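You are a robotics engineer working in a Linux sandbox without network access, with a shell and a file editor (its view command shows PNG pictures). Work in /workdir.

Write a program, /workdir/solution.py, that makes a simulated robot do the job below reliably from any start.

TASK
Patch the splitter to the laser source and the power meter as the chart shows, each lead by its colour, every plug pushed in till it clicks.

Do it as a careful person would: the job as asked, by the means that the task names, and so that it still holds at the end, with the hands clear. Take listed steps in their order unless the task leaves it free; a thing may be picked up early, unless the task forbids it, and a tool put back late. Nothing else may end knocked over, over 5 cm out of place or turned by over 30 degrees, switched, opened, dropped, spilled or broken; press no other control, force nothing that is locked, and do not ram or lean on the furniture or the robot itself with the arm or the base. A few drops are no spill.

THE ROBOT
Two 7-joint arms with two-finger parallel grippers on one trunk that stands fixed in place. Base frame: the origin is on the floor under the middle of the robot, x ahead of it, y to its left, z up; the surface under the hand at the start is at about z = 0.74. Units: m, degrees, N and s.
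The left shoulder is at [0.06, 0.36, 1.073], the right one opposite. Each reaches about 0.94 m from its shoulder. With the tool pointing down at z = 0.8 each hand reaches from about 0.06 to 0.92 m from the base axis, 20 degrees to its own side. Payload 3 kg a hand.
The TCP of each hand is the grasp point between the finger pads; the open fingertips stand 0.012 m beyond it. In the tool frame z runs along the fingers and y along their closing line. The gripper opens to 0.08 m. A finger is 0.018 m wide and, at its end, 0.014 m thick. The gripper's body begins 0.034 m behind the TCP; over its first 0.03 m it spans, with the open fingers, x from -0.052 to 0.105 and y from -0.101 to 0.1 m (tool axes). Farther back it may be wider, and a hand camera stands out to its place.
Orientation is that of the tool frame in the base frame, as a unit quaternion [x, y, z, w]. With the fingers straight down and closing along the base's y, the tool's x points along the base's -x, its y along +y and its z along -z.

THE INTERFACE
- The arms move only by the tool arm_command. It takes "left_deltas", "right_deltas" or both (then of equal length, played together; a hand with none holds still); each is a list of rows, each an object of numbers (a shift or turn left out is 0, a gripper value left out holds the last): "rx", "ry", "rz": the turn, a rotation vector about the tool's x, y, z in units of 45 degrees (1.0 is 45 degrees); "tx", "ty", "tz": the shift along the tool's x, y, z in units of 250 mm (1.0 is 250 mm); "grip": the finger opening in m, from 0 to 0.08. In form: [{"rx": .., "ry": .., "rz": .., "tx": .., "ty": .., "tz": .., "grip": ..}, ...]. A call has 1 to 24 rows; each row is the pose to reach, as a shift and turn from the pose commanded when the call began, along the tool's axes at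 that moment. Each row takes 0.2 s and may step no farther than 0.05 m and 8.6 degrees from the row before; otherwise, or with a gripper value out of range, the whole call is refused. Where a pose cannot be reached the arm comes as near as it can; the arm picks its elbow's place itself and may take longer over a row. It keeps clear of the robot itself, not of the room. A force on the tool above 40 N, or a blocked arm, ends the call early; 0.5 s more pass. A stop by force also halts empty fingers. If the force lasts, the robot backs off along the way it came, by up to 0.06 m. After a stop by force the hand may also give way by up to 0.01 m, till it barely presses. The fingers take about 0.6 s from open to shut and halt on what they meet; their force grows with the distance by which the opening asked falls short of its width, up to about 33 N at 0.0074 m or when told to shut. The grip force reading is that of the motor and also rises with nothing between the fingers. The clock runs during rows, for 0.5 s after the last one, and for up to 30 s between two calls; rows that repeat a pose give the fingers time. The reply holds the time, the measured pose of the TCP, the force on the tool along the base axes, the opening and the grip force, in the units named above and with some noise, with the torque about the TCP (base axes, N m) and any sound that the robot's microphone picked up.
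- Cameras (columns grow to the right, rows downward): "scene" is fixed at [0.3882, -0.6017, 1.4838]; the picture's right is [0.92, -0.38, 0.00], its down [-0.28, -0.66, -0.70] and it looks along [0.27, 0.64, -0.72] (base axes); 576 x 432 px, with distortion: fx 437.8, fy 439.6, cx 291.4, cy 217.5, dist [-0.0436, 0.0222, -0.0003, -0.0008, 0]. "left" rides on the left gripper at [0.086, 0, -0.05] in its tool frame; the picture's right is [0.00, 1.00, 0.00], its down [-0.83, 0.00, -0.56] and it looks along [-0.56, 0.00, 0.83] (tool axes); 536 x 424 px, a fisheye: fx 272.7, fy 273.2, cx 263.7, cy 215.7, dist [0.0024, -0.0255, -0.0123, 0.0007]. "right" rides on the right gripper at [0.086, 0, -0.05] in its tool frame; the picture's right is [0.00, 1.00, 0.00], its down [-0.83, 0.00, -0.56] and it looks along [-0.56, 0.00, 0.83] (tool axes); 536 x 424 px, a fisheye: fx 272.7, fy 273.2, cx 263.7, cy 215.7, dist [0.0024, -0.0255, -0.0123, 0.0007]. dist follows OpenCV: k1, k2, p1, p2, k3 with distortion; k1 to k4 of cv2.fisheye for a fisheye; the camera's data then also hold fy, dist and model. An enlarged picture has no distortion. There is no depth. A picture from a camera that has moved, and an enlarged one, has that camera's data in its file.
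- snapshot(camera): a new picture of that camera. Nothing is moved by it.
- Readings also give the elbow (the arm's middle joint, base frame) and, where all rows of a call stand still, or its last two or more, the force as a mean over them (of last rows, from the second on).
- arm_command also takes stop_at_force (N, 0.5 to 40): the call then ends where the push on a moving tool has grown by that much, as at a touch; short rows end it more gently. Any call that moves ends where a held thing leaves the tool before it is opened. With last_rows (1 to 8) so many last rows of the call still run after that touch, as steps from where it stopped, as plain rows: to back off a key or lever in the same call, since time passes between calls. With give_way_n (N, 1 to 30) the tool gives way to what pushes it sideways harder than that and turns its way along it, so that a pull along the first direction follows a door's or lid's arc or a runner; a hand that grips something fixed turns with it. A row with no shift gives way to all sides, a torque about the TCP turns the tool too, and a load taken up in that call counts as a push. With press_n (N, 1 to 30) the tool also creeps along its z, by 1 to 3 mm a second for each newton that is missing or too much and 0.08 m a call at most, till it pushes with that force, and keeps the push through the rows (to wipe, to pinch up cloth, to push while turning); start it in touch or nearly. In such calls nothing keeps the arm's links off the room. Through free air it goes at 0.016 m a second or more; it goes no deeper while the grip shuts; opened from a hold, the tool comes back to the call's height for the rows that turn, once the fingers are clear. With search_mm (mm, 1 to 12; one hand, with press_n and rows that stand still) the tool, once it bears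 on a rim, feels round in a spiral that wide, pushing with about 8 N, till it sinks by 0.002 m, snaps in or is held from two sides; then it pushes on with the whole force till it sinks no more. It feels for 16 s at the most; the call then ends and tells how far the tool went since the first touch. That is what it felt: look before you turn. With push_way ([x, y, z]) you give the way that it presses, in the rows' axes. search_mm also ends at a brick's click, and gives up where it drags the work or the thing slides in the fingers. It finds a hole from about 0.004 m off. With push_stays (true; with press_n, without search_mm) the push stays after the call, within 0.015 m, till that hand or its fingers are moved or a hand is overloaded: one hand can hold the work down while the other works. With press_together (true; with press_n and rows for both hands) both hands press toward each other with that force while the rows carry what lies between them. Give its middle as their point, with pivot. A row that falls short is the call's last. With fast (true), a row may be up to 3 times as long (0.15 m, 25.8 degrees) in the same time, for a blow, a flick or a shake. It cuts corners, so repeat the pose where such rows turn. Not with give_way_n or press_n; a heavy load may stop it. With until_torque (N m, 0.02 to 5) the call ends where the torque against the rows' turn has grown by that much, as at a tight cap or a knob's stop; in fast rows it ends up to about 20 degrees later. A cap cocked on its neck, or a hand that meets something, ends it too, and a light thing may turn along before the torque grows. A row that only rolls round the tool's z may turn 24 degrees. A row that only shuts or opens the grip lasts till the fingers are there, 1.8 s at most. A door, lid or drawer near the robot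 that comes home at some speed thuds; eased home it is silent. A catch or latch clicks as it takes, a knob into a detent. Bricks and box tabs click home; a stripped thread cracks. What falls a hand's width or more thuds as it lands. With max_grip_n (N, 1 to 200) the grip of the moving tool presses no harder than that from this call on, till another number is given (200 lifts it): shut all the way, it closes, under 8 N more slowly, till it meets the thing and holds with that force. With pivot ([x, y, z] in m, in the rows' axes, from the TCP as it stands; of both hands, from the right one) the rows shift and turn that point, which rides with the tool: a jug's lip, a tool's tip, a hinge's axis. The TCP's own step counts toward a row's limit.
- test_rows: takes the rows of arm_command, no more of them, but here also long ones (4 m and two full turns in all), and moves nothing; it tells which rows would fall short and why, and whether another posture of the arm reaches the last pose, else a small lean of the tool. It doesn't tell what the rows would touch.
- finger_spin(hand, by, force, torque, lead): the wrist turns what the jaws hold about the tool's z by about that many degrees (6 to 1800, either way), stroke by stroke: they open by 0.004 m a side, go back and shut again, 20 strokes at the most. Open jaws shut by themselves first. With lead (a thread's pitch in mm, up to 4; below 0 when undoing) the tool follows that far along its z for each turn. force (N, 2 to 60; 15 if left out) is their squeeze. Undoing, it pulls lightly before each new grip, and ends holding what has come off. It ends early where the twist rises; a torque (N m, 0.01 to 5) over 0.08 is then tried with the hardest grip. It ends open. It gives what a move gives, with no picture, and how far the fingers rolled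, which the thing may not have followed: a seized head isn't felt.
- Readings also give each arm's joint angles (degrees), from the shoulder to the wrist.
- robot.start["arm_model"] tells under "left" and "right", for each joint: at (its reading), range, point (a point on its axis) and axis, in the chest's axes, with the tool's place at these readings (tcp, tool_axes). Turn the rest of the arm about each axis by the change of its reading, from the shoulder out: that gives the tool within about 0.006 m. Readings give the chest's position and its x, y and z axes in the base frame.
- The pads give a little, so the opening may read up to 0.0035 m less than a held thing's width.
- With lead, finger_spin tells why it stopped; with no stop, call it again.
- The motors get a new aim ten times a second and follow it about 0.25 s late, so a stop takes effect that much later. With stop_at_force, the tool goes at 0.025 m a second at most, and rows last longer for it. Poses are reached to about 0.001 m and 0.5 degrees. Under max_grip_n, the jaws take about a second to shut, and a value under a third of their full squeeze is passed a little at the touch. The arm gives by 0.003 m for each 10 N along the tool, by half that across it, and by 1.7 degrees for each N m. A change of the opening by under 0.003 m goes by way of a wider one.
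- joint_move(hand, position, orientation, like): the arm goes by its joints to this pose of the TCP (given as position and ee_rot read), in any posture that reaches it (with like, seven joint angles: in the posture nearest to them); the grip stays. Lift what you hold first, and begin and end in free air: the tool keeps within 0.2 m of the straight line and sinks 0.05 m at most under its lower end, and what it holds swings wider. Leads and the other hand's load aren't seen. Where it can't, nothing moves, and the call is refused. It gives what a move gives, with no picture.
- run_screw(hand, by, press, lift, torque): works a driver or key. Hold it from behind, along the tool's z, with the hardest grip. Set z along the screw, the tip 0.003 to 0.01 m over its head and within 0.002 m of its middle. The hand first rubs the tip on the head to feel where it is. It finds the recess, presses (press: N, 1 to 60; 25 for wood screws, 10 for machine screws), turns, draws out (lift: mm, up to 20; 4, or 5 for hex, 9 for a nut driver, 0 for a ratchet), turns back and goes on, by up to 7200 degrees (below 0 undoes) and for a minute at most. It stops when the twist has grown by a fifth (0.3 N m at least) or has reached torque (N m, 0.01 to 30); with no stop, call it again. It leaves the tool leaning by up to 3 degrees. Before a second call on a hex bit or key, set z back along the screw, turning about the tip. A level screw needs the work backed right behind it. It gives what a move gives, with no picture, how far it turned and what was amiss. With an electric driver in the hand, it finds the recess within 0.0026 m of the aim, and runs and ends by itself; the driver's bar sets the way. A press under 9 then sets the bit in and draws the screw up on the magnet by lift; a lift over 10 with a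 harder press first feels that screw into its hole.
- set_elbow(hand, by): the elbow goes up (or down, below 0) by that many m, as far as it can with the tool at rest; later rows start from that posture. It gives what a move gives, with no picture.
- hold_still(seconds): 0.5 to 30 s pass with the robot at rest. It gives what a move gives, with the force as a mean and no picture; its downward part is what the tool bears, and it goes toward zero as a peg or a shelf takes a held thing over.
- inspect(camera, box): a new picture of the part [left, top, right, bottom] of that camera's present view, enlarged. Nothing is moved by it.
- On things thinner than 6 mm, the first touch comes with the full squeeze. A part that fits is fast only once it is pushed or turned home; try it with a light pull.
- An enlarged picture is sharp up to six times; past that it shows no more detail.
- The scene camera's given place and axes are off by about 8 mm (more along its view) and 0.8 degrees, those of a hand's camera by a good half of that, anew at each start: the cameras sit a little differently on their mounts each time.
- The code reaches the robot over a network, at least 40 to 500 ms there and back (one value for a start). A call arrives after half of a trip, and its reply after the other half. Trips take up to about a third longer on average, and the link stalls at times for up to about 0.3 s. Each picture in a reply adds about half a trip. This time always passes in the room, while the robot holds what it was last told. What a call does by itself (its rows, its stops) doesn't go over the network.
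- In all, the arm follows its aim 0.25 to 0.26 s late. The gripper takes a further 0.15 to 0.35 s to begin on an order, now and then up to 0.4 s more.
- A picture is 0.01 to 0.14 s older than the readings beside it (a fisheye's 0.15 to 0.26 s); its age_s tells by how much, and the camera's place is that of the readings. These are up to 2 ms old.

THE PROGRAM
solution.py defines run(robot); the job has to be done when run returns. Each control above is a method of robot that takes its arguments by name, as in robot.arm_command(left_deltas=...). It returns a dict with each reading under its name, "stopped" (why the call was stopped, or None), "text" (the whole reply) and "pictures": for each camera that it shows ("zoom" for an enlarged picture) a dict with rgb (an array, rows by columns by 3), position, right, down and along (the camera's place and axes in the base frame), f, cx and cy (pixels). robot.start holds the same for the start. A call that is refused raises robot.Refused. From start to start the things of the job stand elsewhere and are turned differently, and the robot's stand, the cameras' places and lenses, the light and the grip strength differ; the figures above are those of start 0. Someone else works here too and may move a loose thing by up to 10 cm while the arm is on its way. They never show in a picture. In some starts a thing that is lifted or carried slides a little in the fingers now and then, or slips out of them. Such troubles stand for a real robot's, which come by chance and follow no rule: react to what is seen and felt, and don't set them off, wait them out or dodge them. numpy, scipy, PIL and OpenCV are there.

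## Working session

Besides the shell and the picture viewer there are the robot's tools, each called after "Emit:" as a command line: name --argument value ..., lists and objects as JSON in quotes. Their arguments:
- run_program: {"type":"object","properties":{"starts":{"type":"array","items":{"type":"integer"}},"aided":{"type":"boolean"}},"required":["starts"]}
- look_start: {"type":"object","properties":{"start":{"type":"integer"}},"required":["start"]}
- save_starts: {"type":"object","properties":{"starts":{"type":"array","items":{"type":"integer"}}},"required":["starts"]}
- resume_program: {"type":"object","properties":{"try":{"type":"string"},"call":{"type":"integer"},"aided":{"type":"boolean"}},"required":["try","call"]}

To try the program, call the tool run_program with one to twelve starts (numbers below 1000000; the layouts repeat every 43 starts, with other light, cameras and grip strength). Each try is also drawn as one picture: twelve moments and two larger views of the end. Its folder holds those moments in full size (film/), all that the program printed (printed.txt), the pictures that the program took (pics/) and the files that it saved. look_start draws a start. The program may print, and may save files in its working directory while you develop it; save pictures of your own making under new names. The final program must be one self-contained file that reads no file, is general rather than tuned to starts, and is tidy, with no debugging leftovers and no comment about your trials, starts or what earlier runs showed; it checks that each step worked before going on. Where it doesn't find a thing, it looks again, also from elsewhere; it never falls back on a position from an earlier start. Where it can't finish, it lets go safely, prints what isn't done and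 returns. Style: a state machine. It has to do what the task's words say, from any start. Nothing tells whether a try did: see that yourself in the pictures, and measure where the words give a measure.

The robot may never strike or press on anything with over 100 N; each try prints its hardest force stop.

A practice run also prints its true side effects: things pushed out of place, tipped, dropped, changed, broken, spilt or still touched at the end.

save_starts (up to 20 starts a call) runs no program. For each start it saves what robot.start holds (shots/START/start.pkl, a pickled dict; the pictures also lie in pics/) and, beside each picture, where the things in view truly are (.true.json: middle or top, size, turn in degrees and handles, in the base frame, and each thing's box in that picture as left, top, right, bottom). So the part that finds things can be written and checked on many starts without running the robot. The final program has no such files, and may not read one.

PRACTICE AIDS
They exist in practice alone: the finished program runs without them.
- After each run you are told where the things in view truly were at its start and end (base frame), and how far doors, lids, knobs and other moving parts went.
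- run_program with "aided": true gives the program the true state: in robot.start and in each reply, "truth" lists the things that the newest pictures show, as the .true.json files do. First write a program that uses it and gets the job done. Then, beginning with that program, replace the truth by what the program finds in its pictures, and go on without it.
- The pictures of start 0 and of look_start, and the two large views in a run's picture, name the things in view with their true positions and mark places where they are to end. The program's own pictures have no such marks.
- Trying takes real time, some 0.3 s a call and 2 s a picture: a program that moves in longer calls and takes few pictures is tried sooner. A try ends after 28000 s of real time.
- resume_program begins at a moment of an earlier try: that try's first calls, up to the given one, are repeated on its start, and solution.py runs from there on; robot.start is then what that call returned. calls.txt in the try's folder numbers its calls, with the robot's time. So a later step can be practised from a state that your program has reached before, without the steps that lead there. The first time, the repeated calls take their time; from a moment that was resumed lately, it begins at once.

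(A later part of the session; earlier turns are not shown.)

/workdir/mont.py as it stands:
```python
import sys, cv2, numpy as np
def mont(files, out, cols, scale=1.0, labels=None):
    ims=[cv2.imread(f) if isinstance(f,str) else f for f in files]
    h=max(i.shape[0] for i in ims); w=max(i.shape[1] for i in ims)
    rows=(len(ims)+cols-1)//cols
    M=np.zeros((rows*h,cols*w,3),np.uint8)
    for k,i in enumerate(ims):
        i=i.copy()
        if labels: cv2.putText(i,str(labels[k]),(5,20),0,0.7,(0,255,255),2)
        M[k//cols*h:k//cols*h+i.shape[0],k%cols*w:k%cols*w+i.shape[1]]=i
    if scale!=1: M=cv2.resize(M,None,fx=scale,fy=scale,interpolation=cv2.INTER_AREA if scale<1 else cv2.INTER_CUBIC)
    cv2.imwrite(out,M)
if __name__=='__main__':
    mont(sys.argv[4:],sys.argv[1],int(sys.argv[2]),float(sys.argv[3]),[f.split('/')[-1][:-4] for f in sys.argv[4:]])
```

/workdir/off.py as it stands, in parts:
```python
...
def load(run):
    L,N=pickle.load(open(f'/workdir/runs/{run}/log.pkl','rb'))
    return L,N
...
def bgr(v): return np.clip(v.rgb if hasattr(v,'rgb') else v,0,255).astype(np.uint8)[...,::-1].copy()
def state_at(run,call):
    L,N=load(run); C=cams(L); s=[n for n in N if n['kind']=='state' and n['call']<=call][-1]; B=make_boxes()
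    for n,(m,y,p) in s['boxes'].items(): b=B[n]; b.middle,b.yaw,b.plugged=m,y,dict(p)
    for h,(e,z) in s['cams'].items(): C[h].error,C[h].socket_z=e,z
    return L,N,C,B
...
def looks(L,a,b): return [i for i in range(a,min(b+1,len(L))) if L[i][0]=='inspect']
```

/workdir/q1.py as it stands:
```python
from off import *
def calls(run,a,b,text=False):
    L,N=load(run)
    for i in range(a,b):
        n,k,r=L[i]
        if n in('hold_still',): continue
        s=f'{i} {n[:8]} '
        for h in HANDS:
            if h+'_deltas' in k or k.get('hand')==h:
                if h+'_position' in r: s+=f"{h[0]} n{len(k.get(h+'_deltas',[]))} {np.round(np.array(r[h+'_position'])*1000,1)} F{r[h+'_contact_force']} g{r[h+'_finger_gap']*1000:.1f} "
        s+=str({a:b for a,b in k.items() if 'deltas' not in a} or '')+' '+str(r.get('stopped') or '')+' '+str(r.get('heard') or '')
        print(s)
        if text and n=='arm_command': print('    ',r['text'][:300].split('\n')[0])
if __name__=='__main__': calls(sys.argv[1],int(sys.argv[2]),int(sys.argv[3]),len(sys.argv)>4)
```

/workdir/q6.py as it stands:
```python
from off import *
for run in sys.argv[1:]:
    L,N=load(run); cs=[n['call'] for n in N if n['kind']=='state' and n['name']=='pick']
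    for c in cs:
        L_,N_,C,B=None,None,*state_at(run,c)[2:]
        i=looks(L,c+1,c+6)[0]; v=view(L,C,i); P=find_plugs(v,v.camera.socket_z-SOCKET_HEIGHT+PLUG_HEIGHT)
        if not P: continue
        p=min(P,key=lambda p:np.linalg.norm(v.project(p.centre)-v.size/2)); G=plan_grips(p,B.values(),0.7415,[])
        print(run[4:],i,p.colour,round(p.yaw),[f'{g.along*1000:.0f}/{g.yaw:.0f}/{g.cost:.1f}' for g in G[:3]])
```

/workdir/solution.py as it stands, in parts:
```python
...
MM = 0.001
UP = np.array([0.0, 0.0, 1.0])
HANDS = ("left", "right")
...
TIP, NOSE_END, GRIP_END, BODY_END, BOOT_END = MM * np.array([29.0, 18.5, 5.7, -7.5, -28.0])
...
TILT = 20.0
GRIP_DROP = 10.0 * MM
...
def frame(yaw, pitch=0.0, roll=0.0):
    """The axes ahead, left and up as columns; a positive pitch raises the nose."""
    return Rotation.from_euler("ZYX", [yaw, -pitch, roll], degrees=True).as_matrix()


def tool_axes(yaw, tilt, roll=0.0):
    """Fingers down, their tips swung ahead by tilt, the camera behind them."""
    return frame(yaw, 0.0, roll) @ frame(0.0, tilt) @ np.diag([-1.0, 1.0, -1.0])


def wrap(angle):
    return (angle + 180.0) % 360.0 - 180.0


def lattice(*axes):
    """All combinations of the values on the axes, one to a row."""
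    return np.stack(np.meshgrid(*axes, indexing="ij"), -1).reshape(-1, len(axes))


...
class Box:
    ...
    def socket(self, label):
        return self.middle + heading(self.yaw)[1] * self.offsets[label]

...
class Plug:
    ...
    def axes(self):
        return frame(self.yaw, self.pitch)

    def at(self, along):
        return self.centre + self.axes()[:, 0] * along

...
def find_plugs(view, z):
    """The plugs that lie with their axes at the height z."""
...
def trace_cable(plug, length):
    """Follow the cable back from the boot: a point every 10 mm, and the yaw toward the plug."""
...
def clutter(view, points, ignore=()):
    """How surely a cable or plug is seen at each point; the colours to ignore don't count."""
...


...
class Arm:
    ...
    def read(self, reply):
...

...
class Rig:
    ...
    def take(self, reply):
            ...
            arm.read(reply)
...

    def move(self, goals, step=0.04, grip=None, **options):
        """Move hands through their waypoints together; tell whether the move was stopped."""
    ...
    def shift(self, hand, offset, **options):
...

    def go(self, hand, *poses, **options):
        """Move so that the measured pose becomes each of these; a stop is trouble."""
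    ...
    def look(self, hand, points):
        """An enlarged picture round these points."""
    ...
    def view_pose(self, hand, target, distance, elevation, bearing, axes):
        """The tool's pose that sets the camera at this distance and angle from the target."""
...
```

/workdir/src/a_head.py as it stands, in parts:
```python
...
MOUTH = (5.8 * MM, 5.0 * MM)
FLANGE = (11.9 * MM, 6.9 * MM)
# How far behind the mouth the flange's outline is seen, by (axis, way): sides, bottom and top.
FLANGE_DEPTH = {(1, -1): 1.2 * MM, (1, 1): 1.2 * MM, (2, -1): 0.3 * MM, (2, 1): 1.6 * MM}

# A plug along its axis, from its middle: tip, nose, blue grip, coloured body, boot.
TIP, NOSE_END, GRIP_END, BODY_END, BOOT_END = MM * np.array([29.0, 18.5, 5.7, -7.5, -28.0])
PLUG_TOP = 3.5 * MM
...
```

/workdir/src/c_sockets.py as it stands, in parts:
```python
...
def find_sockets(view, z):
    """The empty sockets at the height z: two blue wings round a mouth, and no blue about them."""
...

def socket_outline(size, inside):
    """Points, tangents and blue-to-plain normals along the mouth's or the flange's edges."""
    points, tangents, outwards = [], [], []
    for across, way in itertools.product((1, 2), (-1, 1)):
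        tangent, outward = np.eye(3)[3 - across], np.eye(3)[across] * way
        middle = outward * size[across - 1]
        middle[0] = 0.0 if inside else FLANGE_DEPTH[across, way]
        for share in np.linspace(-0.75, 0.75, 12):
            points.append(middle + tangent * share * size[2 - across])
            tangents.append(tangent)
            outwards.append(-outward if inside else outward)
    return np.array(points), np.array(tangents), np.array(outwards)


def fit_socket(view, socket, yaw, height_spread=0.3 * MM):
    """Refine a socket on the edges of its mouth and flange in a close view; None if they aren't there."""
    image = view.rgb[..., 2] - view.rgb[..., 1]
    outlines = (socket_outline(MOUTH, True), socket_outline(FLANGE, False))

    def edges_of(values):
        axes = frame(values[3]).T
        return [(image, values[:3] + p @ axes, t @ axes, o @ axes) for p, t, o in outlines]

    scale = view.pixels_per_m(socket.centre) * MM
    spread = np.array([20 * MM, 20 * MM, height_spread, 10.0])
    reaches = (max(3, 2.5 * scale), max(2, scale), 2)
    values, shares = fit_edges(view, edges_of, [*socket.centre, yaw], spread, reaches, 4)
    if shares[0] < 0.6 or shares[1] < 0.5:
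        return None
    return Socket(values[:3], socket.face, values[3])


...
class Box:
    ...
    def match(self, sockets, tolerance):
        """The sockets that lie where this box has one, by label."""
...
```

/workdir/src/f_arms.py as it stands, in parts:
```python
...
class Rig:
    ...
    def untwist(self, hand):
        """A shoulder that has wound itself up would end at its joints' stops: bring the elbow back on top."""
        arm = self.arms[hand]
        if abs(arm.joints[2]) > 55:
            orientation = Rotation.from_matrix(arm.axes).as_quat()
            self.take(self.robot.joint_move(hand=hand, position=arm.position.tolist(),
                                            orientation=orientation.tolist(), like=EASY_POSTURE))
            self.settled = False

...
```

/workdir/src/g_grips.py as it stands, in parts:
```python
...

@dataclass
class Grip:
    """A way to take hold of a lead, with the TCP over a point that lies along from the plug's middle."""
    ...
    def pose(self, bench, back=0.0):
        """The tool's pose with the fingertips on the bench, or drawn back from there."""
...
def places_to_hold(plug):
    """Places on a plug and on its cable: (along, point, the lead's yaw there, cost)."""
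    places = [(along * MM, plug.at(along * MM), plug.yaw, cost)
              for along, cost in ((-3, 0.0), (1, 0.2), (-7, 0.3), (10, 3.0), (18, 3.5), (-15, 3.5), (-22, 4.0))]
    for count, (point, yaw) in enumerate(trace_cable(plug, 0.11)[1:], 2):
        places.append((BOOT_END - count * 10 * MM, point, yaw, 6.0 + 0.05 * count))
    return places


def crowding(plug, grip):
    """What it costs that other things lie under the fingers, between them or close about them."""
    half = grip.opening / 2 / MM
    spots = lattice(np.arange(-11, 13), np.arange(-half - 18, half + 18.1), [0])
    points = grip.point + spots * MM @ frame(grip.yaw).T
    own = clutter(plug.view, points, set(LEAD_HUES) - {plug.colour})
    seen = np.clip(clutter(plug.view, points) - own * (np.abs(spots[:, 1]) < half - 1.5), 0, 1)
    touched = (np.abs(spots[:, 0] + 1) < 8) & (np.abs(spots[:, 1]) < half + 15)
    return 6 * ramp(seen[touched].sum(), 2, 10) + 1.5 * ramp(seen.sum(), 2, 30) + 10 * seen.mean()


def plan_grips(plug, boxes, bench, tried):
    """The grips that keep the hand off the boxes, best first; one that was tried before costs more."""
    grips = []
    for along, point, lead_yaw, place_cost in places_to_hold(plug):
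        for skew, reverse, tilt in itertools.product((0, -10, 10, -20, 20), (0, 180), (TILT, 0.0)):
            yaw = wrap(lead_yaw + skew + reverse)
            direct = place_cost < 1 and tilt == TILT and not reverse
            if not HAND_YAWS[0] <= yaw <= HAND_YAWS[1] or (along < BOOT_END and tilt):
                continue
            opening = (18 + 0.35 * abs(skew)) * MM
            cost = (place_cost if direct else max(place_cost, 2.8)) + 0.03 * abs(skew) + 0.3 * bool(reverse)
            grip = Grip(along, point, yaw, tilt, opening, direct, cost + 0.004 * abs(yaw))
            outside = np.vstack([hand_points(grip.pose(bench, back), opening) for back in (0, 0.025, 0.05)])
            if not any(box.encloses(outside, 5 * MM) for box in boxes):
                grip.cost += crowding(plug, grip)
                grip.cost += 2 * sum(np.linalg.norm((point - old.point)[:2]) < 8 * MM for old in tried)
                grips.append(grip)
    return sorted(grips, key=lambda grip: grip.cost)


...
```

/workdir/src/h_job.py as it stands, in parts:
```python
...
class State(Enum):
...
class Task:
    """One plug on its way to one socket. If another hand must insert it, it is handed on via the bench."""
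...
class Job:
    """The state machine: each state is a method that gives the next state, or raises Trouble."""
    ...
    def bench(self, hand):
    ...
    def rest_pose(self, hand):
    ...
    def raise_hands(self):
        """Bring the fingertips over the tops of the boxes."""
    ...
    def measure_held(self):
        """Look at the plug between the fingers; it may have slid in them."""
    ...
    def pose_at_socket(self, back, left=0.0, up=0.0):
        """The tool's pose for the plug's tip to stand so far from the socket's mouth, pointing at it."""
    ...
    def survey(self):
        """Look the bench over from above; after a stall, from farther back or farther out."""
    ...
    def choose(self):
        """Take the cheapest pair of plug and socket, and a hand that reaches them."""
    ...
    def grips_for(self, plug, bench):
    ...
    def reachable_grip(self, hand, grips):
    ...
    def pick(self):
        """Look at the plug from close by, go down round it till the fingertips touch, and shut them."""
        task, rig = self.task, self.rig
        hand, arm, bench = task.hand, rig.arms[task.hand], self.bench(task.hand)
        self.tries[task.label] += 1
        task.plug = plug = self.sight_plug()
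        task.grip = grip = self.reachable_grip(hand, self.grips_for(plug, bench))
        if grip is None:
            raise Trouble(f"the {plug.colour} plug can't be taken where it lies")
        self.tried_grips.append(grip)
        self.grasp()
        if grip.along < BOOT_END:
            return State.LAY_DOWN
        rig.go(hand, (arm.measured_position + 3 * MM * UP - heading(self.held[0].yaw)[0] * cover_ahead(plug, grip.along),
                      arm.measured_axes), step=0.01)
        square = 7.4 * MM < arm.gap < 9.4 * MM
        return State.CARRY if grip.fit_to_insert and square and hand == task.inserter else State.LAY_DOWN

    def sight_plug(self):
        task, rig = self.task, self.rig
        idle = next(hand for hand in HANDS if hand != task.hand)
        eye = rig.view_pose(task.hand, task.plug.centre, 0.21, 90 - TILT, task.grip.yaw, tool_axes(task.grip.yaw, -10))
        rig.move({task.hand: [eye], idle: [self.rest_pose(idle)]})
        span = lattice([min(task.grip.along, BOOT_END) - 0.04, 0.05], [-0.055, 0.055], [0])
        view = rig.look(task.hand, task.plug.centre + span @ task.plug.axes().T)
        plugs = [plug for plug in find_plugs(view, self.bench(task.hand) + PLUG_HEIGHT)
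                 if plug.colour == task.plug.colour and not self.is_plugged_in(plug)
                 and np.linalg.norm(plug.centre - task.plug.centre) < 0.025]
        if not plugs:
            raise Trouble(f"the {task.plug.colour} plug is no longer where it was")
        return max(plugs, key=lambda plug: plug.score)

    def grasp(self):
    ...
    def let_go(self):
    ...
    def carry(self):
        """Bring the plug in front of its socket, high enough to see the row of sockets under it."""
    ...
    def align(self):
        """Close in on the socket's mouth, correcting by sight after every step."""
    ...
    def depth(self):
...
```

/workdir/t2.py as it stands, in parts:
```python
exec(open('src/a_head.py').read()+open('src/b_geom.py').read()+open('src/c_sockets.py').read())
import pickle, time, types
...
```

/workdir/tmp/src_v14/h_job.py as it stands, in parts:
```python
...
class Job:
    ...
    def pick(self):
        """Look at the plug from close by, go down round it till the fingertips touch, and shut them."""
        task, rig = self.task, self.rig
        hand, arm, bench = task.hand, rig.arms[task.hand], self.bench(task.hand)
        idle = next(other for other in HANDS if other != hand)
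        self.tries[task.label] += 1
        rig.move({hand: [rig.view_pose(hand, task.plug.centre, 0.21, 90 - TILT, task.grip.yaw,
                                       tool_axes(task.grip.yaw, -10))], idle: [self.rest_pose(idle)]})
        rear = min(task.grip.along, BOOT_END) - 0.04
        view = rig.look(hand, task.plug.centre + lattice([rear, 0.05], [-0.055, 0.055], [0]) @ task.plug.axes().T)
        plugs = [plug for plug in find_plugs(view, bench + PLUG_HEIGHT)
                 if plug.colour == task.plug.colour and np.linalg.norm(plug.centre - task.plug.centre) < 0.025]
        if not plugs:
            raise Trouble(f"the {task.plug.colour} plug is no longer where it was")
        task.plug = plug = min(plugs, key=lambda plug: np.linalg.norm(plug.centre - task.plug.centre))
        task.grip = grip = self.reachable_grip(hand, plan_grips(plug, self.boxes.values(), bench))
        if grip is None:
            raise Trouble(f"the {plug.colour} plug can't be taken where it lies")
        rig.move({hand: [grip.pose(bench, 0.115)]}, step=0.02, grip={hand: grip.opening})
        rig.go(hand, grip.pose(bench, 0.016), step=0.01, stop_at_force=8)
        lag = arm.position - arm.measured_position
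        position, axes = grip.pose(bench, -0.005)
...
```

View /workdir/tmp/a.png

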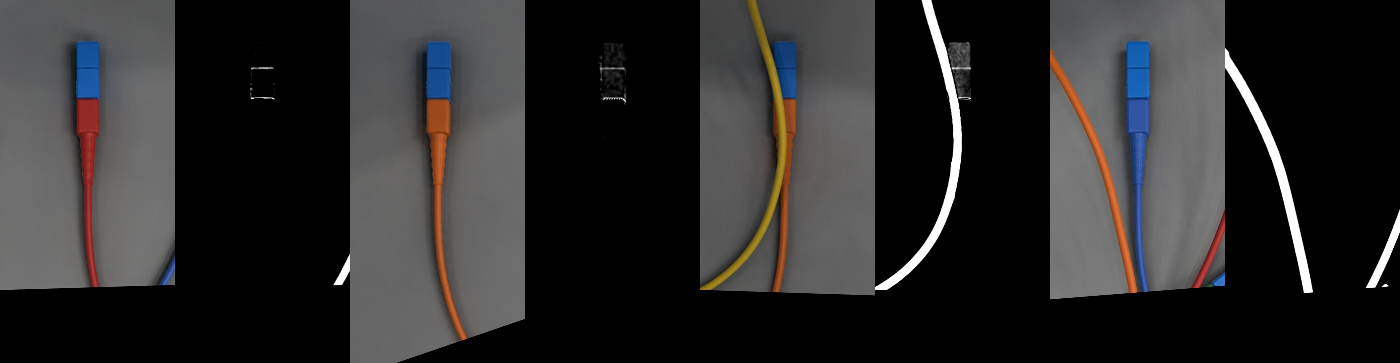

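```bash
cd /workdir && cat > ed.py <<'E'
def sub(f,a,b):
    f='/workdir/src/'+f if not f.startswith('/') else f
    s=open(f).read(); assert s.count(a)==1,(f,a,s.count(a)); open(f,'w').write(s.replace(a,b))
def between(f,a,b,new):
    f='/workdir/src/'+f
    s=open(f).read(); i=s.index(a); j=s.index(b,i) if b else len(s); open(f,'w').write(s[:i]+new+s[j:])
E
python - <<'E'
from ed import *
sub('g_grips.py','''    spots = lattice(np.arange(-11, 13), np.arange(-half - 18, half + 18.1), [0])
''','''    spots = lattice(np.arange(-11, 13), np.arange(-half - 18, half + 18.1), [0]).reshape(24, -1, 3)
''')
sub('g_grips.py','''    seen = np.clip(clutter(plug.view, points) - own * (np.abs(spots[:, 1]) < half - 1.5), 0, 1)
    touched = (np.abs(spots[:, 0] + 1) < 8) & (np.abs(spots[:, 1]) < half + 15)
''','''    seen = clutter(plug.view, points) - own * (np.abs(spots[..., 1]) < half - 0.5) > 0.7
    seen = cv2.morphologyEx(seen.astype(np.uint8), cv2.MORPH_OPEN, np.ones((2, 2)))  # drops the plug's seams
    touched = (np.abs(spots[..., 0] + 1) < 8) & (np.abs(spots[..., 1]) < half + 14.5)
''')
sub('g_grips.py','''        for skew, reverse, tilt in itertools.product((0, -10, 10, -20, 20), (0, 180), (TILT, 0.0)):
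''','''        for (skew, opening, risk), reverse, tilt in itertools.product(APPROACHES, (0, 180), (TILT, 0.0)):
''')
sub('g_grips.py','''            opening = (18 + 0.35 * abs(skew)) * MM
            cost = (place_cost if direct else max(place_cost, 2.8)) + 0.03 * abs(skew) + 0.3 * bool(reverse)
''','''            cost = (place_cost if direct else max(place_cost, 2.8)) + risk + 0.3 * bool(reverse)
''')
sub('g_grips.py','''@dataclass
class Grip:''','''# Ways to come down on a lead: how far askew to it, with what opening, at what cost.
APPROACHES = ((0, 18 * MM, 0.0), (0, 14 * MM, 0.7), (-10, 21 * MM, 0.3), (10, 21 * MM, 0.3),
              (-20, 25 * MM, 0.6), (20, 25 * MM, 0.6))


@dataclass
class Grip:''')
sub('g_grips.py','trace_cable(plug, 0.11)','trace_cable(plug, 0.14)')
between('h_job.py','        task.plug = plug = self.sight_plug()','        if grip is None:','''        idle = next(other for other in HANDS if other != hand)
        eye = rig.view_pose(hand, task.plug.centre, 0.21, 90 - TILT, task.grip.yaw, tool_axes(task.grip.yaw, -10))
        rig.move({hand: [eye], idle: [self.rest_pose(idle)]})
        for reach in (0.07, 0.18):
            task.plug = plug = self.sight_plug(reach)
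            grips = self.grips_for(plug, bench)
            if grips and grips[0].cost < 5:
                break
        task.grip = grip = self.reachable_grip(hand, grips)
''')
between('h_job.py','    def sight_plug(self):','        plugs = [plug for plug in find_plugs(view, self.bench','''    def sight_plug(self, reach):
        """Find the chosen plug again in a view that reaches so far back along its cable."""
        task = self.task
        span = lattice([-reach, 0.05], [-0.75 * reach, 0.75 * reach], [0])
        view = self.rig.look(task.hand, task.plug.centre + span @ task.plug.axes().T)
''')
E
python q6.py 014_start4 014_start1 | cut -c1-70 | paste - - 
cat > e9.py <<'E'


def _run(robot):
    job=Job(robot); rig=job.rig; st=State.FIND_BOXES
    while st is not State.CHOOSE: st=getattr(job,st.name.lower())()
    print({h:a.joints for h,a in rig.arms.items()})
    h='left'; arm=rig.arms[h]; sp,so=job.boxes['splitter'],job.boxes['source']; F=frame(sp.yaw)
    print('splitter',sp.middle.round(4),round(sp.yaw,1),'source',so.middle.round(4),round(so.yaw,1))
    rig.move({'right':[job.rest_pose('right')],h:[(sp.socket('IN')+F@[-0.06,0,0.1],tool_axes(sp.yaw,20))]},grip={h:0.008})
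    for tilt,left,up in ((20,0,0),(24,0,0),(20,-0.025,0),(20,0.025,0),(20,0,0.004),(20,0,0.008)):
        rig.go(h,(sp.socket('IN')+F@[-0.05,left,GRIP_DROP+up],tool_axes(sp.yaw,tilt)),step=0.01)
        s=rig.shift(h,F[:,0]*0.034,step=0.002,stop_at_force=2); p=arm.measured_position
        print('probe',tilt,left,up,s,(p*1000).round(1),((p-sp.socket('IN'))@F*1000).round(1),'so',((p-so.middle)@frame(so.yaw)*1000).round(1))
        rig.shift(h,-F[:,0]*0.015,step=0.01)
    job.raise_hands()
    def true(colour,near):
        return min([t for t in robot.truth if t['name']==colour+' plug'],key=lambda t:np.linalg.norm(t['centre']-near))
    plug=min([p for p in job.plugs if p.colour=='orange'],key=lambda p:p.centre[0]); bench=job.bench(h)
    for s,press in ((-11,0),(-15,0),(-19,0),(-19,1)):
        g=Grip(s*MM,plug.at(s*MM),plug.yaw,TILT,0.018,True,0); job.task=t=Task(plug,sp,'2',g,h,h)
        rig.move({h:[rig.view_pose(h,plug.centre,0.21,70,plug.yaw,tool_axes(plug.yaw,-10))]})
        t.plug=plug=job.sight_plug(0.07); t.grip=Grip(s*MM,plug.at(s*MM),plug.yaw,TILT,0.018,True,0)
        old=rig.set_fingers
        if press: rig.set_fingers=lambda hand,o:(rig.shift(h,-0.002*UP),old(hand,o))
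        try: job.grasp()
        except Trouble as e: print(e); rig.set_fingers=old; job.let_go(); continue
        rig.set_fingers=old
        print('grip',s,press,'gap',arm.gap,'F',arm.force,'z',arm.measured_position[2]); low=arm.pose()
        rig.go(h,(low[0]+0.05*UP,low[1]),step=0.015)
        try: p=job.measure_held(); print('  fit',((p.centre-arm.measured_position)@frame(p.yaw)*1000).round(1),round(p.yaw-plug.yaw,1),round(p.pitch,1),round(p.score,2))
        except Trouble as e: print(e)
        x=true('orange',arm.measured_position); print('  true',((x['centre']-arm.measured_position)@frame(plug.yaw)*1000).round(1),round(wrap(2*(x['yaw']+90-plug.yaw))/2),x['tilt'],'gap',arm.gap)
        rig.go(h,(low[0]+0.001*UP,low[1]),step=0.01,stop_at_force=5); job.let_go()
    job.task=None; job.survey(); job.choose(); st=job.pick(); t=job.task; h=t.hand; arm=rig.arms[h]; print(t.label,h,st)
    job.carry(); job.align(); F=frame(t.box.yaw)
    rig.go(h,job.pose_at_socket(0.002,0.002,-0.002),step=0.002); p=job.measure_held(); print('miss',((p.at(TIP)-t.box.socket(t.label))@F*1000).round(1))
    r=rig.take(robot.arm_command(**{h+'_deltas':[{}]*2},press_n=11,search_mm=5,push_way=list(map(float,arm.axes.T@F[:,0]))))
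    print({k:v for k,v in r.items() if not k.startswith(('left_','right_','chest','truth','text','pict'))},arm.force,job.depth())
    arm.position,arm.axes=arm.pose(); rig.settled=False
    p=job.measure_held(); print('miss',((p.at(TIP)-t.box.socket(t.label))@F*1000).round(1),p.pitch,true(p.colour,p.centre))
E
cat src/*.py dev.py e9.py > solution.py
```

```text
start4 45 red 8 ['-68/26/7.5', '-3/8/7.5', '1/8/7.7']	start4 143 red 52 ['-3/52/7.7', '1/52/7.9', '-3/42/8.0']
start4 202 orange -25 ['-3/-25/7.6', '1/-25/7.8', '-3/-15/7.9']	start4 247 orange 56 ['-3/36/8.2', '1/36/8.4', '-7/36/8.5']
start4 304 blue 7 ['-3/7/7.5', '1/7/7.7', '-3/-3/7.8']	start4 404 yellow 8 ['-3/8/7.5', '1/8/7.7', '-3/-2/7.8']
start4 485 yellow 25 ['-3/25/7.6', '1/25/7.8', '-3/15/7.9']	start4 532 green -33 ['-3/-23/7.9', '-7/-23/8.2', '1/-13/8.4']
start4 566 green 27 ['-3/27/7.6', '1/27/7.8', '-3/17/7.9']	start4 600 blue -31 ['-7/-11/9.1', '-15/-31/11.9', '-15/-21/12.1']
start4 620 green 28 ['-3/28/7.6', '1/28/7.8', '-3/18/7.9']	start4 654 green 0 ['-3/-0/7.5', '1/-0/7.7', '-7/-0/7.8']
start4 688 green -38 ['18/-38/6.4', '18/-38/6.4', '-3/-28/6.4']	start4 736 green -27 ['-3/-27/9.9', '1/-27/10.1', '-7/-27/10.1']
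start1 45 blue 11 ['-3/11/7.5', '1/11/7.7', '-3/1/7.8']	start1 108 red 9 ['-3/9/7.5', '1/9/7.7', '-3/-1/7.8']
start1 189 yellow 3 ['-3/3/7.5', '1/3/7.7', '-7/3/7.8']	start1 282 red 38 ['-3/38/7.7', '1/38/7.9', '-3/28/7.9']
start1 333 blue 17 ['-3/17/8.0', '1/17/8.2', '-3/27/8.2']	start1 363 blue 6 ['-3/6/7.5', '1/6/7.7', '-3/-4/7.8']
start1 546 yellow 44 ['-3/44/7.7', '1/44/7.9', '-3/34/7.9']	start1 615 green 8 ['-3/8/7.5', '1/8/7.7', '-3/-2/7.8']
start1 662 green -70 ['-15/-50/11.8', '-22/-60/12.0', '-22/-50/12.3']	start1 682 green -68 ['-7/-48/8.6', '-15/-58/11.5', '-15/-48/11.8']
start1 730 blue -1 ['-78/-2/13.8', '-88/1/13.8', '-98/2/13.9']	start1 750 orange 10 ['-3/10/8.1', '1/10/8.4', '-3/-0/8.4']
/workdir/src/b_geom.py:102: RuntimeWarning: overflow encountered in scalar subtract
  return np.clip((value - low) / (high - low), 0.0, 1.0)
```

Emit:
run_program --starts '[25]' --aided true

```text
start 25: the program ran to its end; ended at 334 s after 159 calls; force stops 1, the hardest at 40 N; side effects: orange lead b is still touched; picture: runs/015_start25/film.png
truly, at the start (base frame, m): yellow test lead middle [0.584, 0.195, 0.742]; yellow plug middle [0.686, 0.274, 0.744], turned -65.0 degrees; yellow plug middle [0.71, 0.223, 0.744], turned -65.0 degrees; blue test lead middle [0.542, -0.245, 0.742]; blue plug middle [0.666, -0.211, 0.744], turned -87.0 degrees; blue plug middle [0.669, -0.267, 0.744], turned -87.0 degrees; orange test lead middle [0.561, 0.029, 0.742]; orange plug middle [0.689, 0.041, 0.744], turned -97.0 degrees; orange plug middle [0.682, -0.014, 0.744], turned -97.0 degrees; green test lead middle [0.607, -0.326, 0.742]; green plug middle [0.737, -0.314, 0.744], turned -124.0 degrees; green plug middle [0.706, -0.361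, 0.744], turned -124.0 degrees; red test lead middle [0.591, -0.094, 0.742]; red plug middle [0.72, -0.098, 0.744], turned -104.0 degrees; red plug middle [0.706, -0.152, 0.744], turned -104.0 degrees; laser source middle [0.838, 0.205, 0.792], turned -99.0 degrees
truly, at the end (base frame, m): yellow test lead middle [0.584, 0.195, 0.742]; yellow plug middle [0.686, 0.274, 0.744], turned -65.0 degrees; yellow plug middle [0.71, 0.223, 0.744], turned -65.0 degrees; blue test lead middle [0.542, -0.245, 0.742]; blue plug middle [0.666, -0.211, 0.744], turned -87.0 degrees; blue plug middle [0.669, -0.267, 0.744], turned -87.0 degrees; orange test lead middle [0.629, -0.142, 0.753]; orange plug middle [0.694, 0.034, 0.744], turned -38.0 degrees; orange plug middle [0.775, -0.24, 0.783], turned -89.0 degrees; green test lead middle [0.607, -0.326, 0.742]; green plug middle [0.737, -0.314, 0.744], turned -124.0 degrees; green plug middle [0.706, -0.361, 0.744], turned -124.0 degrees; red test lead middle [0.591, -0.094, 0.742]; red plug middle [0.72, -0.098, 0.744], turned -104.0 degrees; red plug middle [0.706, -0.152, 0.744], turned -104.0 degrees; power meter middle [0.858, -0.259, 0.792], turned -89.0 degrees
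{'left': [2.1, 6.9, 17.2, 123.2, -2.9, 50.4, 21.0], 'right': [10.0, 3.5, 0.8, 126.9, 0.2, 49.6, 10.7]}
splitter [ 0.7953 -0.006   0.784 ] -0.3 source [0.7717 0.2147 0.7842] -7.4
probe 20 0 0 True [760.   83.1 796.8] [-35.7  -1.1  12.8] so [   5.3 -132.1   12.6]
probe 24 0 0 True [762.8  84.2 793.4] [-32.9   0.    9.4] so [   7.9 -130.6    9.2]
probe 20 -0.025 0 True [761.3  59.1 795.1] [-34.3 -25.1  11.1] so [   9.6 -155.7   10.9]
probe 20 0.025 0 True [760.  108.9 794.3] [-35.8  24.7  10.3] so [   2.  -106.5   10.1]
probe 20 0 0.004 True [760.1  84.  798.2] [-35.6  -0.2  14.2] so [   5.3 -131.2   14. ]
probe 20 0 0.008 True [760.8  83.7 802.6] [-34.9  -0.5  18.6] so [   6.  -131.4   18.4]
grip -11 0 gap 0.0077 F [ 0.2  0.3 -0.2] z 0.7557
  fit [10.4 -0.8 -9.9] -0.1 0.2 0.92
  true [  9.9   0.2 -12. ] -1 90 gap 0.0077
grip -15 0 gap 0.0078 F [ 0.3 -0.5  0. ] z 0.7546
  fit [13.9 -0.6 -8.5] -0.1 -0.3 0.91
  true [ 14.4   0.4 -10.7] 0 90 gap 0.0078
grip -19 0 gap 0.0079 F [ 0.1 -0.6  0.5] z 0.7554
  fit [18.6 -0.6 -9.2] -0.5 -0.4 0.93
  true [ 19.1   0.2 -12. ] -1 90 gap 0.0079
grip -19 1 gap 0.0078 F [-0.3 -0.1  2.3] z 0.7546
  fit [18.6 -0.9 -8.4] -0.2 -0.3 0.94
  true [ 18.3  -0.1 -10.5] 0 90 gap 0.0078
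solution.py:148: RuntimeWarning: overflow encountered in scalar subtract
  return np.clip((value - low) / (high - low), 0.0, 1.0)
B right State.CARRY
miss [-2.3  2.3 -1.8]
{'stopped': 'stopped in row 2 (right hand): it sank and bears again, or is held from two sides; the commanded pose is now the measured one', 'time_s': 331.7, "right joints allow a turn about the tool's z of": [140.0, -260.0], 'the right tool went since the first touch': [0.0123, -0.0024, 0.0025], 'heard': 'snap', 'stops so far': '1, the hardest at 40 N', 'stopped in row 2 (right hand)': 'it sank and bears again, or is held from two sides; the commanded pose is now the measured one'} [-0.4 -0.7 -1.4] 0.013336115965340319
miss [12.9  0.3 -3.2] -8.2261794821716 {'name': 'orange plug', 'centre': [0.775, -0.24, 0.783], 'size': [0.009, 0.007, 0.057], 'yaw': -89.0, 'tilt': 89, 'foot_top_z': [0.778, 0.787]}
real 460 cpu 39 calls 159
```

```bash
cd /workdir && cat > q7.py <<'E'
from off import *
for run in sys.argv[1:]:
    L,N=load(run); last=None
    for i,(n,k,r) in enumerate(L):
        s=r.get('stops so far')
        if s!=last and s: print(run,i,n,s,(r['stopped'] or '')[:90],{a:b for a,b in k.items() if 'deltas' not in a}, r['left_position'],r['right_position']); last=s
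E
python q7.py 015_start25; python q1.py 015_start25 152 160 | cut -c1-150; python - <<'E'
from ed import *
sub('g_grips.py','seen.astype(np.uint8), cv2.MORPH_OPEN','seen.astype(np.float32), cv2.MORPH_OPEN')
from off import *
L,N=load('015_start25')
print([(i,n,r['time_s']) for i,(n,k,r) in enumerate(L) if n=='joint_move' or i>154 and 'time_s' in r])
E
python q6.py 014_start4 014_start1 | cut -c1-70 | paste - - 
```

```text
015_start25 66 arm_command 1, the hardest at 40 N stopped in row 12 (left hand): the force on the tool passed its limit at 40 N (the reading {'stop_at_force': 3} [0.672, -0.0134, 0.7545] [0.5501, -0.4199, 0.9891]
153 inspect {'camera': 'right', 'box': [216, 250, 307, 345]}  
154 arm_comm r n4 [ 756.4 -237.6  791.1] F[-0.6, 0.0, 0.3] g8.2   
156 inspect {'camera': 'right', 'box': [216, 249, 307, 344]}  
157 arm_comm r n2 [ 772.3 -239.6  793.3] F[-0.4, -0.7, -1.4] g8.2 {'press_n': 11, 'search_mm': 5, 'push_way': [-0.9387003284709087, 0.0017256493147658
159 inspect {'camera': 'right', 'box': [217, 250, 309, 345]}  
[(35, 'joint_move', 76.7), (155, 'hold_still', 323.5), (157, 'arm_command', 331.7), (158, 'hold_still', 333.2)]
start4 45 red 8 ['-3/8/0.0', '1/8/0.2', '-3/-2/0.3']	start4 143 red 52 ['-3/52/0.2', '1/52/0.4', '-3/42/0.5']
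start4 202 orange -25 ['-3/-25/0.1', '1/-25/0.3', '-3/-15/0.4']	start4 247 orange 56 ['-3/36/0.7', '1/36/0.9', '-7/36/1.0']
start4 304 blue 7 ['-3/7/0.0', '1/7/0.2', '-3/-3/0.3']	start4 404 yellow 8 ['-3/8/0.0', '1/8/0.2', '-3/-2/0.3']
start4 485 yellow 25 ['-3/25/0.1', '1/25/0.3', '-3/15/0.4']	start4 532 green -33 ['-3/-23/0.4', '-7/-23/0.7', '1/-13/0.9']
start4 566 green 27 ['-3/27/0.1', '1/27/0.3', '-3/17/0.4']	start4 600 blue -31 ['-7/-11/9.1', '-15/-31/11.9', '-15/-21/12.1']
start4 620 green 28 ['-3/28/0.1', '1/28/0.3', '-3/18/0.4']	start4 654 green 0 ['-3/-0/0.0', '1/-0/0.2', '-7/-0/0.3']
start4 688 green -38 ['-3/-38/0.2', '-3/-28/0.4', '-7/-38/0.5']	start4 736 green -27 ['-108/-10/6.4', '-118/-18/6.5', '-108/-0/6.7']
start1 45 blue 11 ['-3/11/0.0', '1/11/0.2', '-3/1/0.3']	start1 108 red 9 ['-3/9/0.0', '1/9/0.2', '-3/-1/0.3']
start1 189 yellow 3 ['-3/3/0.0', '1/3/0.2', '-7/3/0.3']	start1 282 red 38 ['-3/38/0.2', '1/38/0.4', '-3/28/0.4']
start1 333 blue 17 ['-58/14/6.2', '-68/13/6.3', '-78/11/6.3']	start1 363 blue 6 ['-3/6/0.0', '1/6/0.2', '-3/-4/0.3']
start1 546 yellow 44 ['-3/44/0.2', '1/44/0.4', '-3/34/0.4']	start1 615 green 8 ['-3/8/0.0', '1/8/0.2', '-3/-2/0.3']
start1 662 green -70 ['-15/-50/4.3', '-22/-60/4.5', '-22/-50/4.8']	start1 682 green -68 ['-7/-48/1.1', '-15/-58/4.0', '-15/-48/4.3']
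start1 730 blue -1 ['-78/-2/6.3', '-88/1/6.3', '-98/2/6.4']	start1 750 orange 10 ['-3/10/8.1', '1/10/8.4', '-3/-0/8.4']
```

```bash
cd /workdir && python - <<'E'
from off import *
for run in ('015_start25','014_start1','014_start4'):
    L,N=load(run); out=[]
    for c in [n['call'] for n in N if n['kind']=='state' and n['name'] in('survey',)][:1]:
        _,_,C,B=state_at(run,c)
        for i in looks(L,24,c):
            v=view(L,C,i)
            for b in B.values():
                for y0 in (0,b.yaw):
                    f=replace(b,yaw=b.yaw); m={l:fit_socket(v,s,y0) for l,s in f.match(find_sockets(v,v.camera.socket_z),0.012).items()}
                    if m: print(run,i,b.name,round(b.yaw,1),'from',round(y0,1),[round(s.yaw,1) for s in m.values() if s])
        i=looks(L,24,c)[-2]; out=bgr(view(L,C,i)); cv2.imwrite(f'tmp/{run}.png',out)
mont([f'tmp/{r}.png' for r in ('015_start25','014_start1','014_start4')],'tmp/a.png',3,0.8)
E
```

```text
015_start25 24 meter 0.6 from 0 [np.float64(1.9), np.float64(1.6), np.float64(0.5), np.float64(-0.4)]
015_start25 24 meter 0.6 from 0.6 [np.float64(1.9), np.float64(1.6), np.float64(0.5), np.float64(-0.3)]
015_start25 27 splitter -0.3 from 0 [np.float64(1.2), np.float64(-0.9), np.float64(-0.9), np.float64(-0.7), np.float64(-0.8)]
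015_start25 27 splitter -0.3 from -0.3 [np.float64(1.2), np.float64(-0.9), np.float64(-0.9), np.float64(-0.7), np.float64(-0.8)]
015_start25 28 meter 0.6 from 0 [np.float64(1.8), np.float64(1.6), np.float64(0.6), np.float64(-0.4)]
015_start25 28 meter 0.6 from 0.6 [np.float64(1.8), np.float64(1.6), np.float64(0.6), np.float64(-0.4)]
015_start25 32 source -7.4 from 0 [np.float64(-7.4)]
015_start25 32 source -7.4 from -7.4 [np.float64(-7.5)]
014_start1 24 meter -2.1 from 0 [np.float64(0.3), np.float64(-0.0), np.float64(-1.2), np.float64(-3.0)]
014_start1 24 meter -2.1 from -2.1 [np.float64(0.3), np.float64(-0.0), np.float64(-1.3), np.float64(-3.1)]
014_start1 27 splitter -0.1 from 0 [np.float64(0.0), np.float64(-0.6), np.float64(-0.4), np.float64(-0.7), np.float64(-0.7)]
014_start1 27 splitter -0.1 from -0.1 [np.float64(0.0), np.float64(-0.6), np.float64(-0.4), np.float64(-0.7), np.float64(-0.7)]
014_start1 28 meter -2.1 from 0 [np.float64(0.3), np.float64(-0.1), np.float64(-1.3), np.float64(-3.0)]
014_start1 28 meter -2.1 from -2.1 [np.float64(0.3), np.float64(-0.2), np.float64(-1.4), np.float64(-3.0)]
014_start1 32 source 8.3 from 0 [np.float64(8.3)]
014_start1 32 source 8.3 from 8.3 [np.float64(8.4)]
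014_start4 24 meter 5.0 from 0 [np.float64(6.0), np.float64(5.7), np.float64(4.5), np.float64(3.7)]
014_start4 24 meter 5.0 from 5.0 [np.float64(6.0), np.float64(5.8), np.float64(4.7), np.float64(3.8)]
014_start4 27 splitter 0.1 from 0 [np.float64(0.6), np.float64(-0.7), np.float64(0.1), np.float64(-0.1), np.float64(-0.5)]
014_start4 27 splitter 0.1 from 0.1 [np.float64(0.6), np.float64(-0.7), np.float64(0.1), np.float64(-0.1), np.float64(-0.5)]
014_start4 28 meter 5.0 from 0 [np.float64(6.1), np.float64(5.8), np.float64(4.5), np.float64(3.3)]
014_start4 28 meter 5.0 from 5.0 [np.float64(6.2), np.float64(5.9), np.float64(4.6), np.float64(3.4)]
014_start4 32 source -3.2 from 0 [np.float64(-3.2)]
014_start4 32 source -3.2 from -3.2 [np.float64(-3.2)]
```

View /workdir/tmp/a.png

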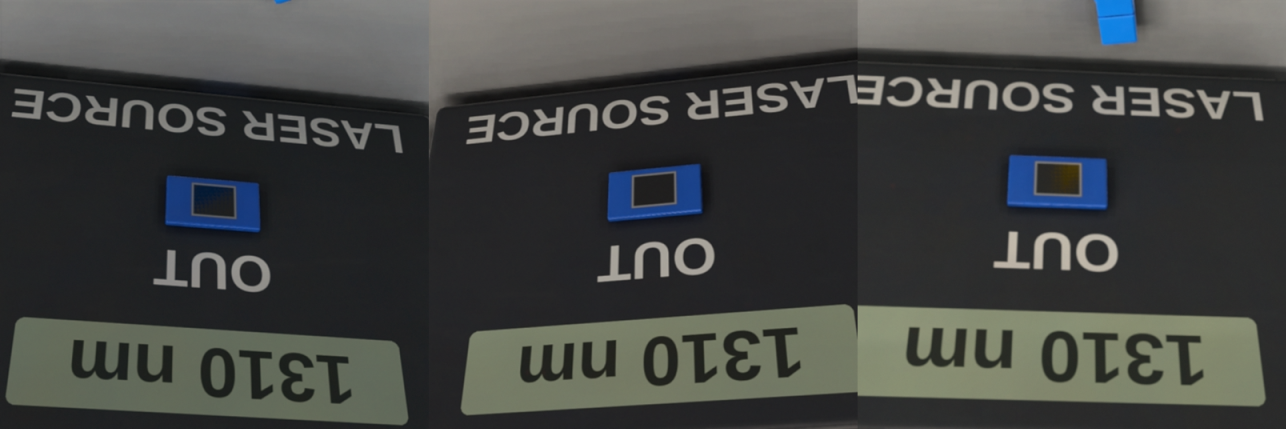

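```bash
cd /workdir && python - <<'E'
from ed import *
between('a_head.py','# How far behind the mouth','\n# A plug along','''# How far behind the mouth the flange's outline is seen: where a side of it shows, and where not.
FLANGE_DEPTHS = (1.7 * MM, 0.3 * MM)
''')
sub('c_sockets.py','''def socket_outline(size, inside):
    """Points, tangents and blue-to-plain normals along the mouth's or the flange's edges."""''','''def socket_outline(size, inside, eye):
    """Points, tangents and blue-to-plain normals along the mouth's or the flange's edges, seen from the eye."""''')
sub('c_sockets.py','''middle[0] = 0.0 if inside else FLANGE_DEPTH[across, way]''','''middle[0] = 0.0 if inside else FLANGE_DEPTHS[0 if (eye - middle) @ outward > 0 else 1]''')
sub('c_sockets.py','''    outlines = (socket_outline(MOUTH, True), socket_outline(FLANGE, False))
''','''    eye = (view.position - socket.centre) @ frame(yaw)
    outlines = (socket_outline(MOUTH, True, eye), socket_outline(FLANGE, False, eye))
''')
E
cat > q8.py <<'E'
from off import *
import off
T={'015_start25':dict(source=-9,splitter=0,meter=1),'014_start1':dict(source=10,splitter=0,meter=-2),'014_start4':dict(source=-3,splitter=0,meter=5)}
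D=[]
for run in T:
    L,N=load(run); c=[n['call'] for n in N if n['kind']=='state' and n['name']=='survey'][0]; _,_,C,B=state_at(run,c)
    for i in looks(L,7,c):
        v=view(L,C,i)
        for b in B.values():
            for l,s in b.match(find_sockets(v,v.camera.socket_z),0.012).items(): D.append((v,s,b,l,T[run][b.name]))
for d,fl in (((1.7,0.3),(11.9,6.9)),((2.2,0.3),(11.9,6.9)),((2.6,0.3),(11.9,6.9)),((2.2,0.0),(11.9,6.9)),((2.6,0.0),(11.8,6.8)),((2.2,0.3),(11.7,6.8)),((3,0),(11.7,6.7))):
    off.FLANGE_DEPTHS=np.array(d)*MM; off.FLANGE=np.array(fl)*MM; E=[]
    for v,s,b,l,y in D:
        f=fit_socket(v,s,b.yaw)
        if f: e=(v.position-s.centre)@frame(y); E.append((np.degrees(np.arctan2(e[1],-e[0])),f.yaw-y,b.name=='source',*((f.centre-b.socket(l))*1000)))
    E=np.array(E); print(d,fl,len(E),'slope',np.polyfit(E[:,0],E[:,1],1).round(3),'rms',E[:,1].std().round(2),'source',E[E[:,2]>0,1].round(1),E[:,3:].mean(0).round(2),E[:,3:].std(0).round(2))
E
python q8.py
```

```text
(1.7, 0.3) (11.9, 6.9) 165 slope [0.051 0.01 ] rms 1.23 source [-0.7  0.3 -0.5] [ 0.03 -0.   -0.04] [0.16 0.1  0.05]
(2.2, 0.3) (11.9, 6.9) 165 slope [ 0.072 -0.041] rms 1.69 source [-0.5 -0.  -0.3] [-0.05  0.01 -0.11] [0.19 0.11 0.06]
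(2.6, 0.3) (11.9, 6.9) 165 slope [ 0.089 -0.143] rms 2.07 source [-0.5 -0.4 -0.6] [-0.09  0.02 -0.14] [0.22 0.12 0.07]
(2.2, 0.0) (11.9, 6.9) 165 slope [ 0.099 -0.052] rms 2.28 source [-0.8  0.3 -0.4] [ 0.07  0.01 -0.13] [0.19 0.11 0.06]
(2.6, 0.0) (11.8, 6.8) 165 slope [ 0.095 -0.103] rms 2.18 source [-0.5 -0.5 -0.1] [-0.06  0.01 -0.12] [0.2  0.12 0.06]
(2.2, 0.3) (11.7, 6.8) 165 slope [0.031 0.025] rms 0.93 source [ 0.3 -0.6 -0.1] [-0.21  0.   -0.01] [0.19 0.12 0.08]
(3, 0) (11.7, 6.7) 165 slope [ 0.085 -0.13 ] rms 2.01 source [-0.2 -1.2  0.3] [-0.17  0.02 -0.09] [0.22 0.12 0.07]
```

```bash
cd /workdir && sed -i 's/^for d,fl in .*/for d,fl in (((1.7,0.3),(11.8,6.9)),((1.7,0.3),(11.7,6.9)),((1.7,0.3),(11.6,6.9)),((2.0,0.3),(11.65,6.85))):/' q8.py && python q8.py
```

```text
(1.7, 0.3) (11.8, 6.9) 165 slope [0.03  0.027] rms 0.84 source [ 0.2 -0.6 -0.1] [-0.04 -0.   -0.  ] [0.17 0.11 0.06]
(1.7, 0.3) (11.7, 6.9) 165 slope [0.01  0.042] rms 0.68 source [ 1.1 -1.2  0.1] [-0.1  -0.    0.03] [0.19 0.12 0.07]
(1.7, 0.3) (11.6, 6.9) 165 slope [-0.01   0.053] rms 0.82 source [ 1.6 -1.3  0.2] [-0.14  0.01  0.05] [0.19 0.12 0.07]
(2.0, 0.3) (11.65, 6.85) 165 slope [0.013 0.045] rms 0.76 source [ 0.7 -0.7 -0. ] [-0.19  0.    0.02] [0.19 0.12 0.08]
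```

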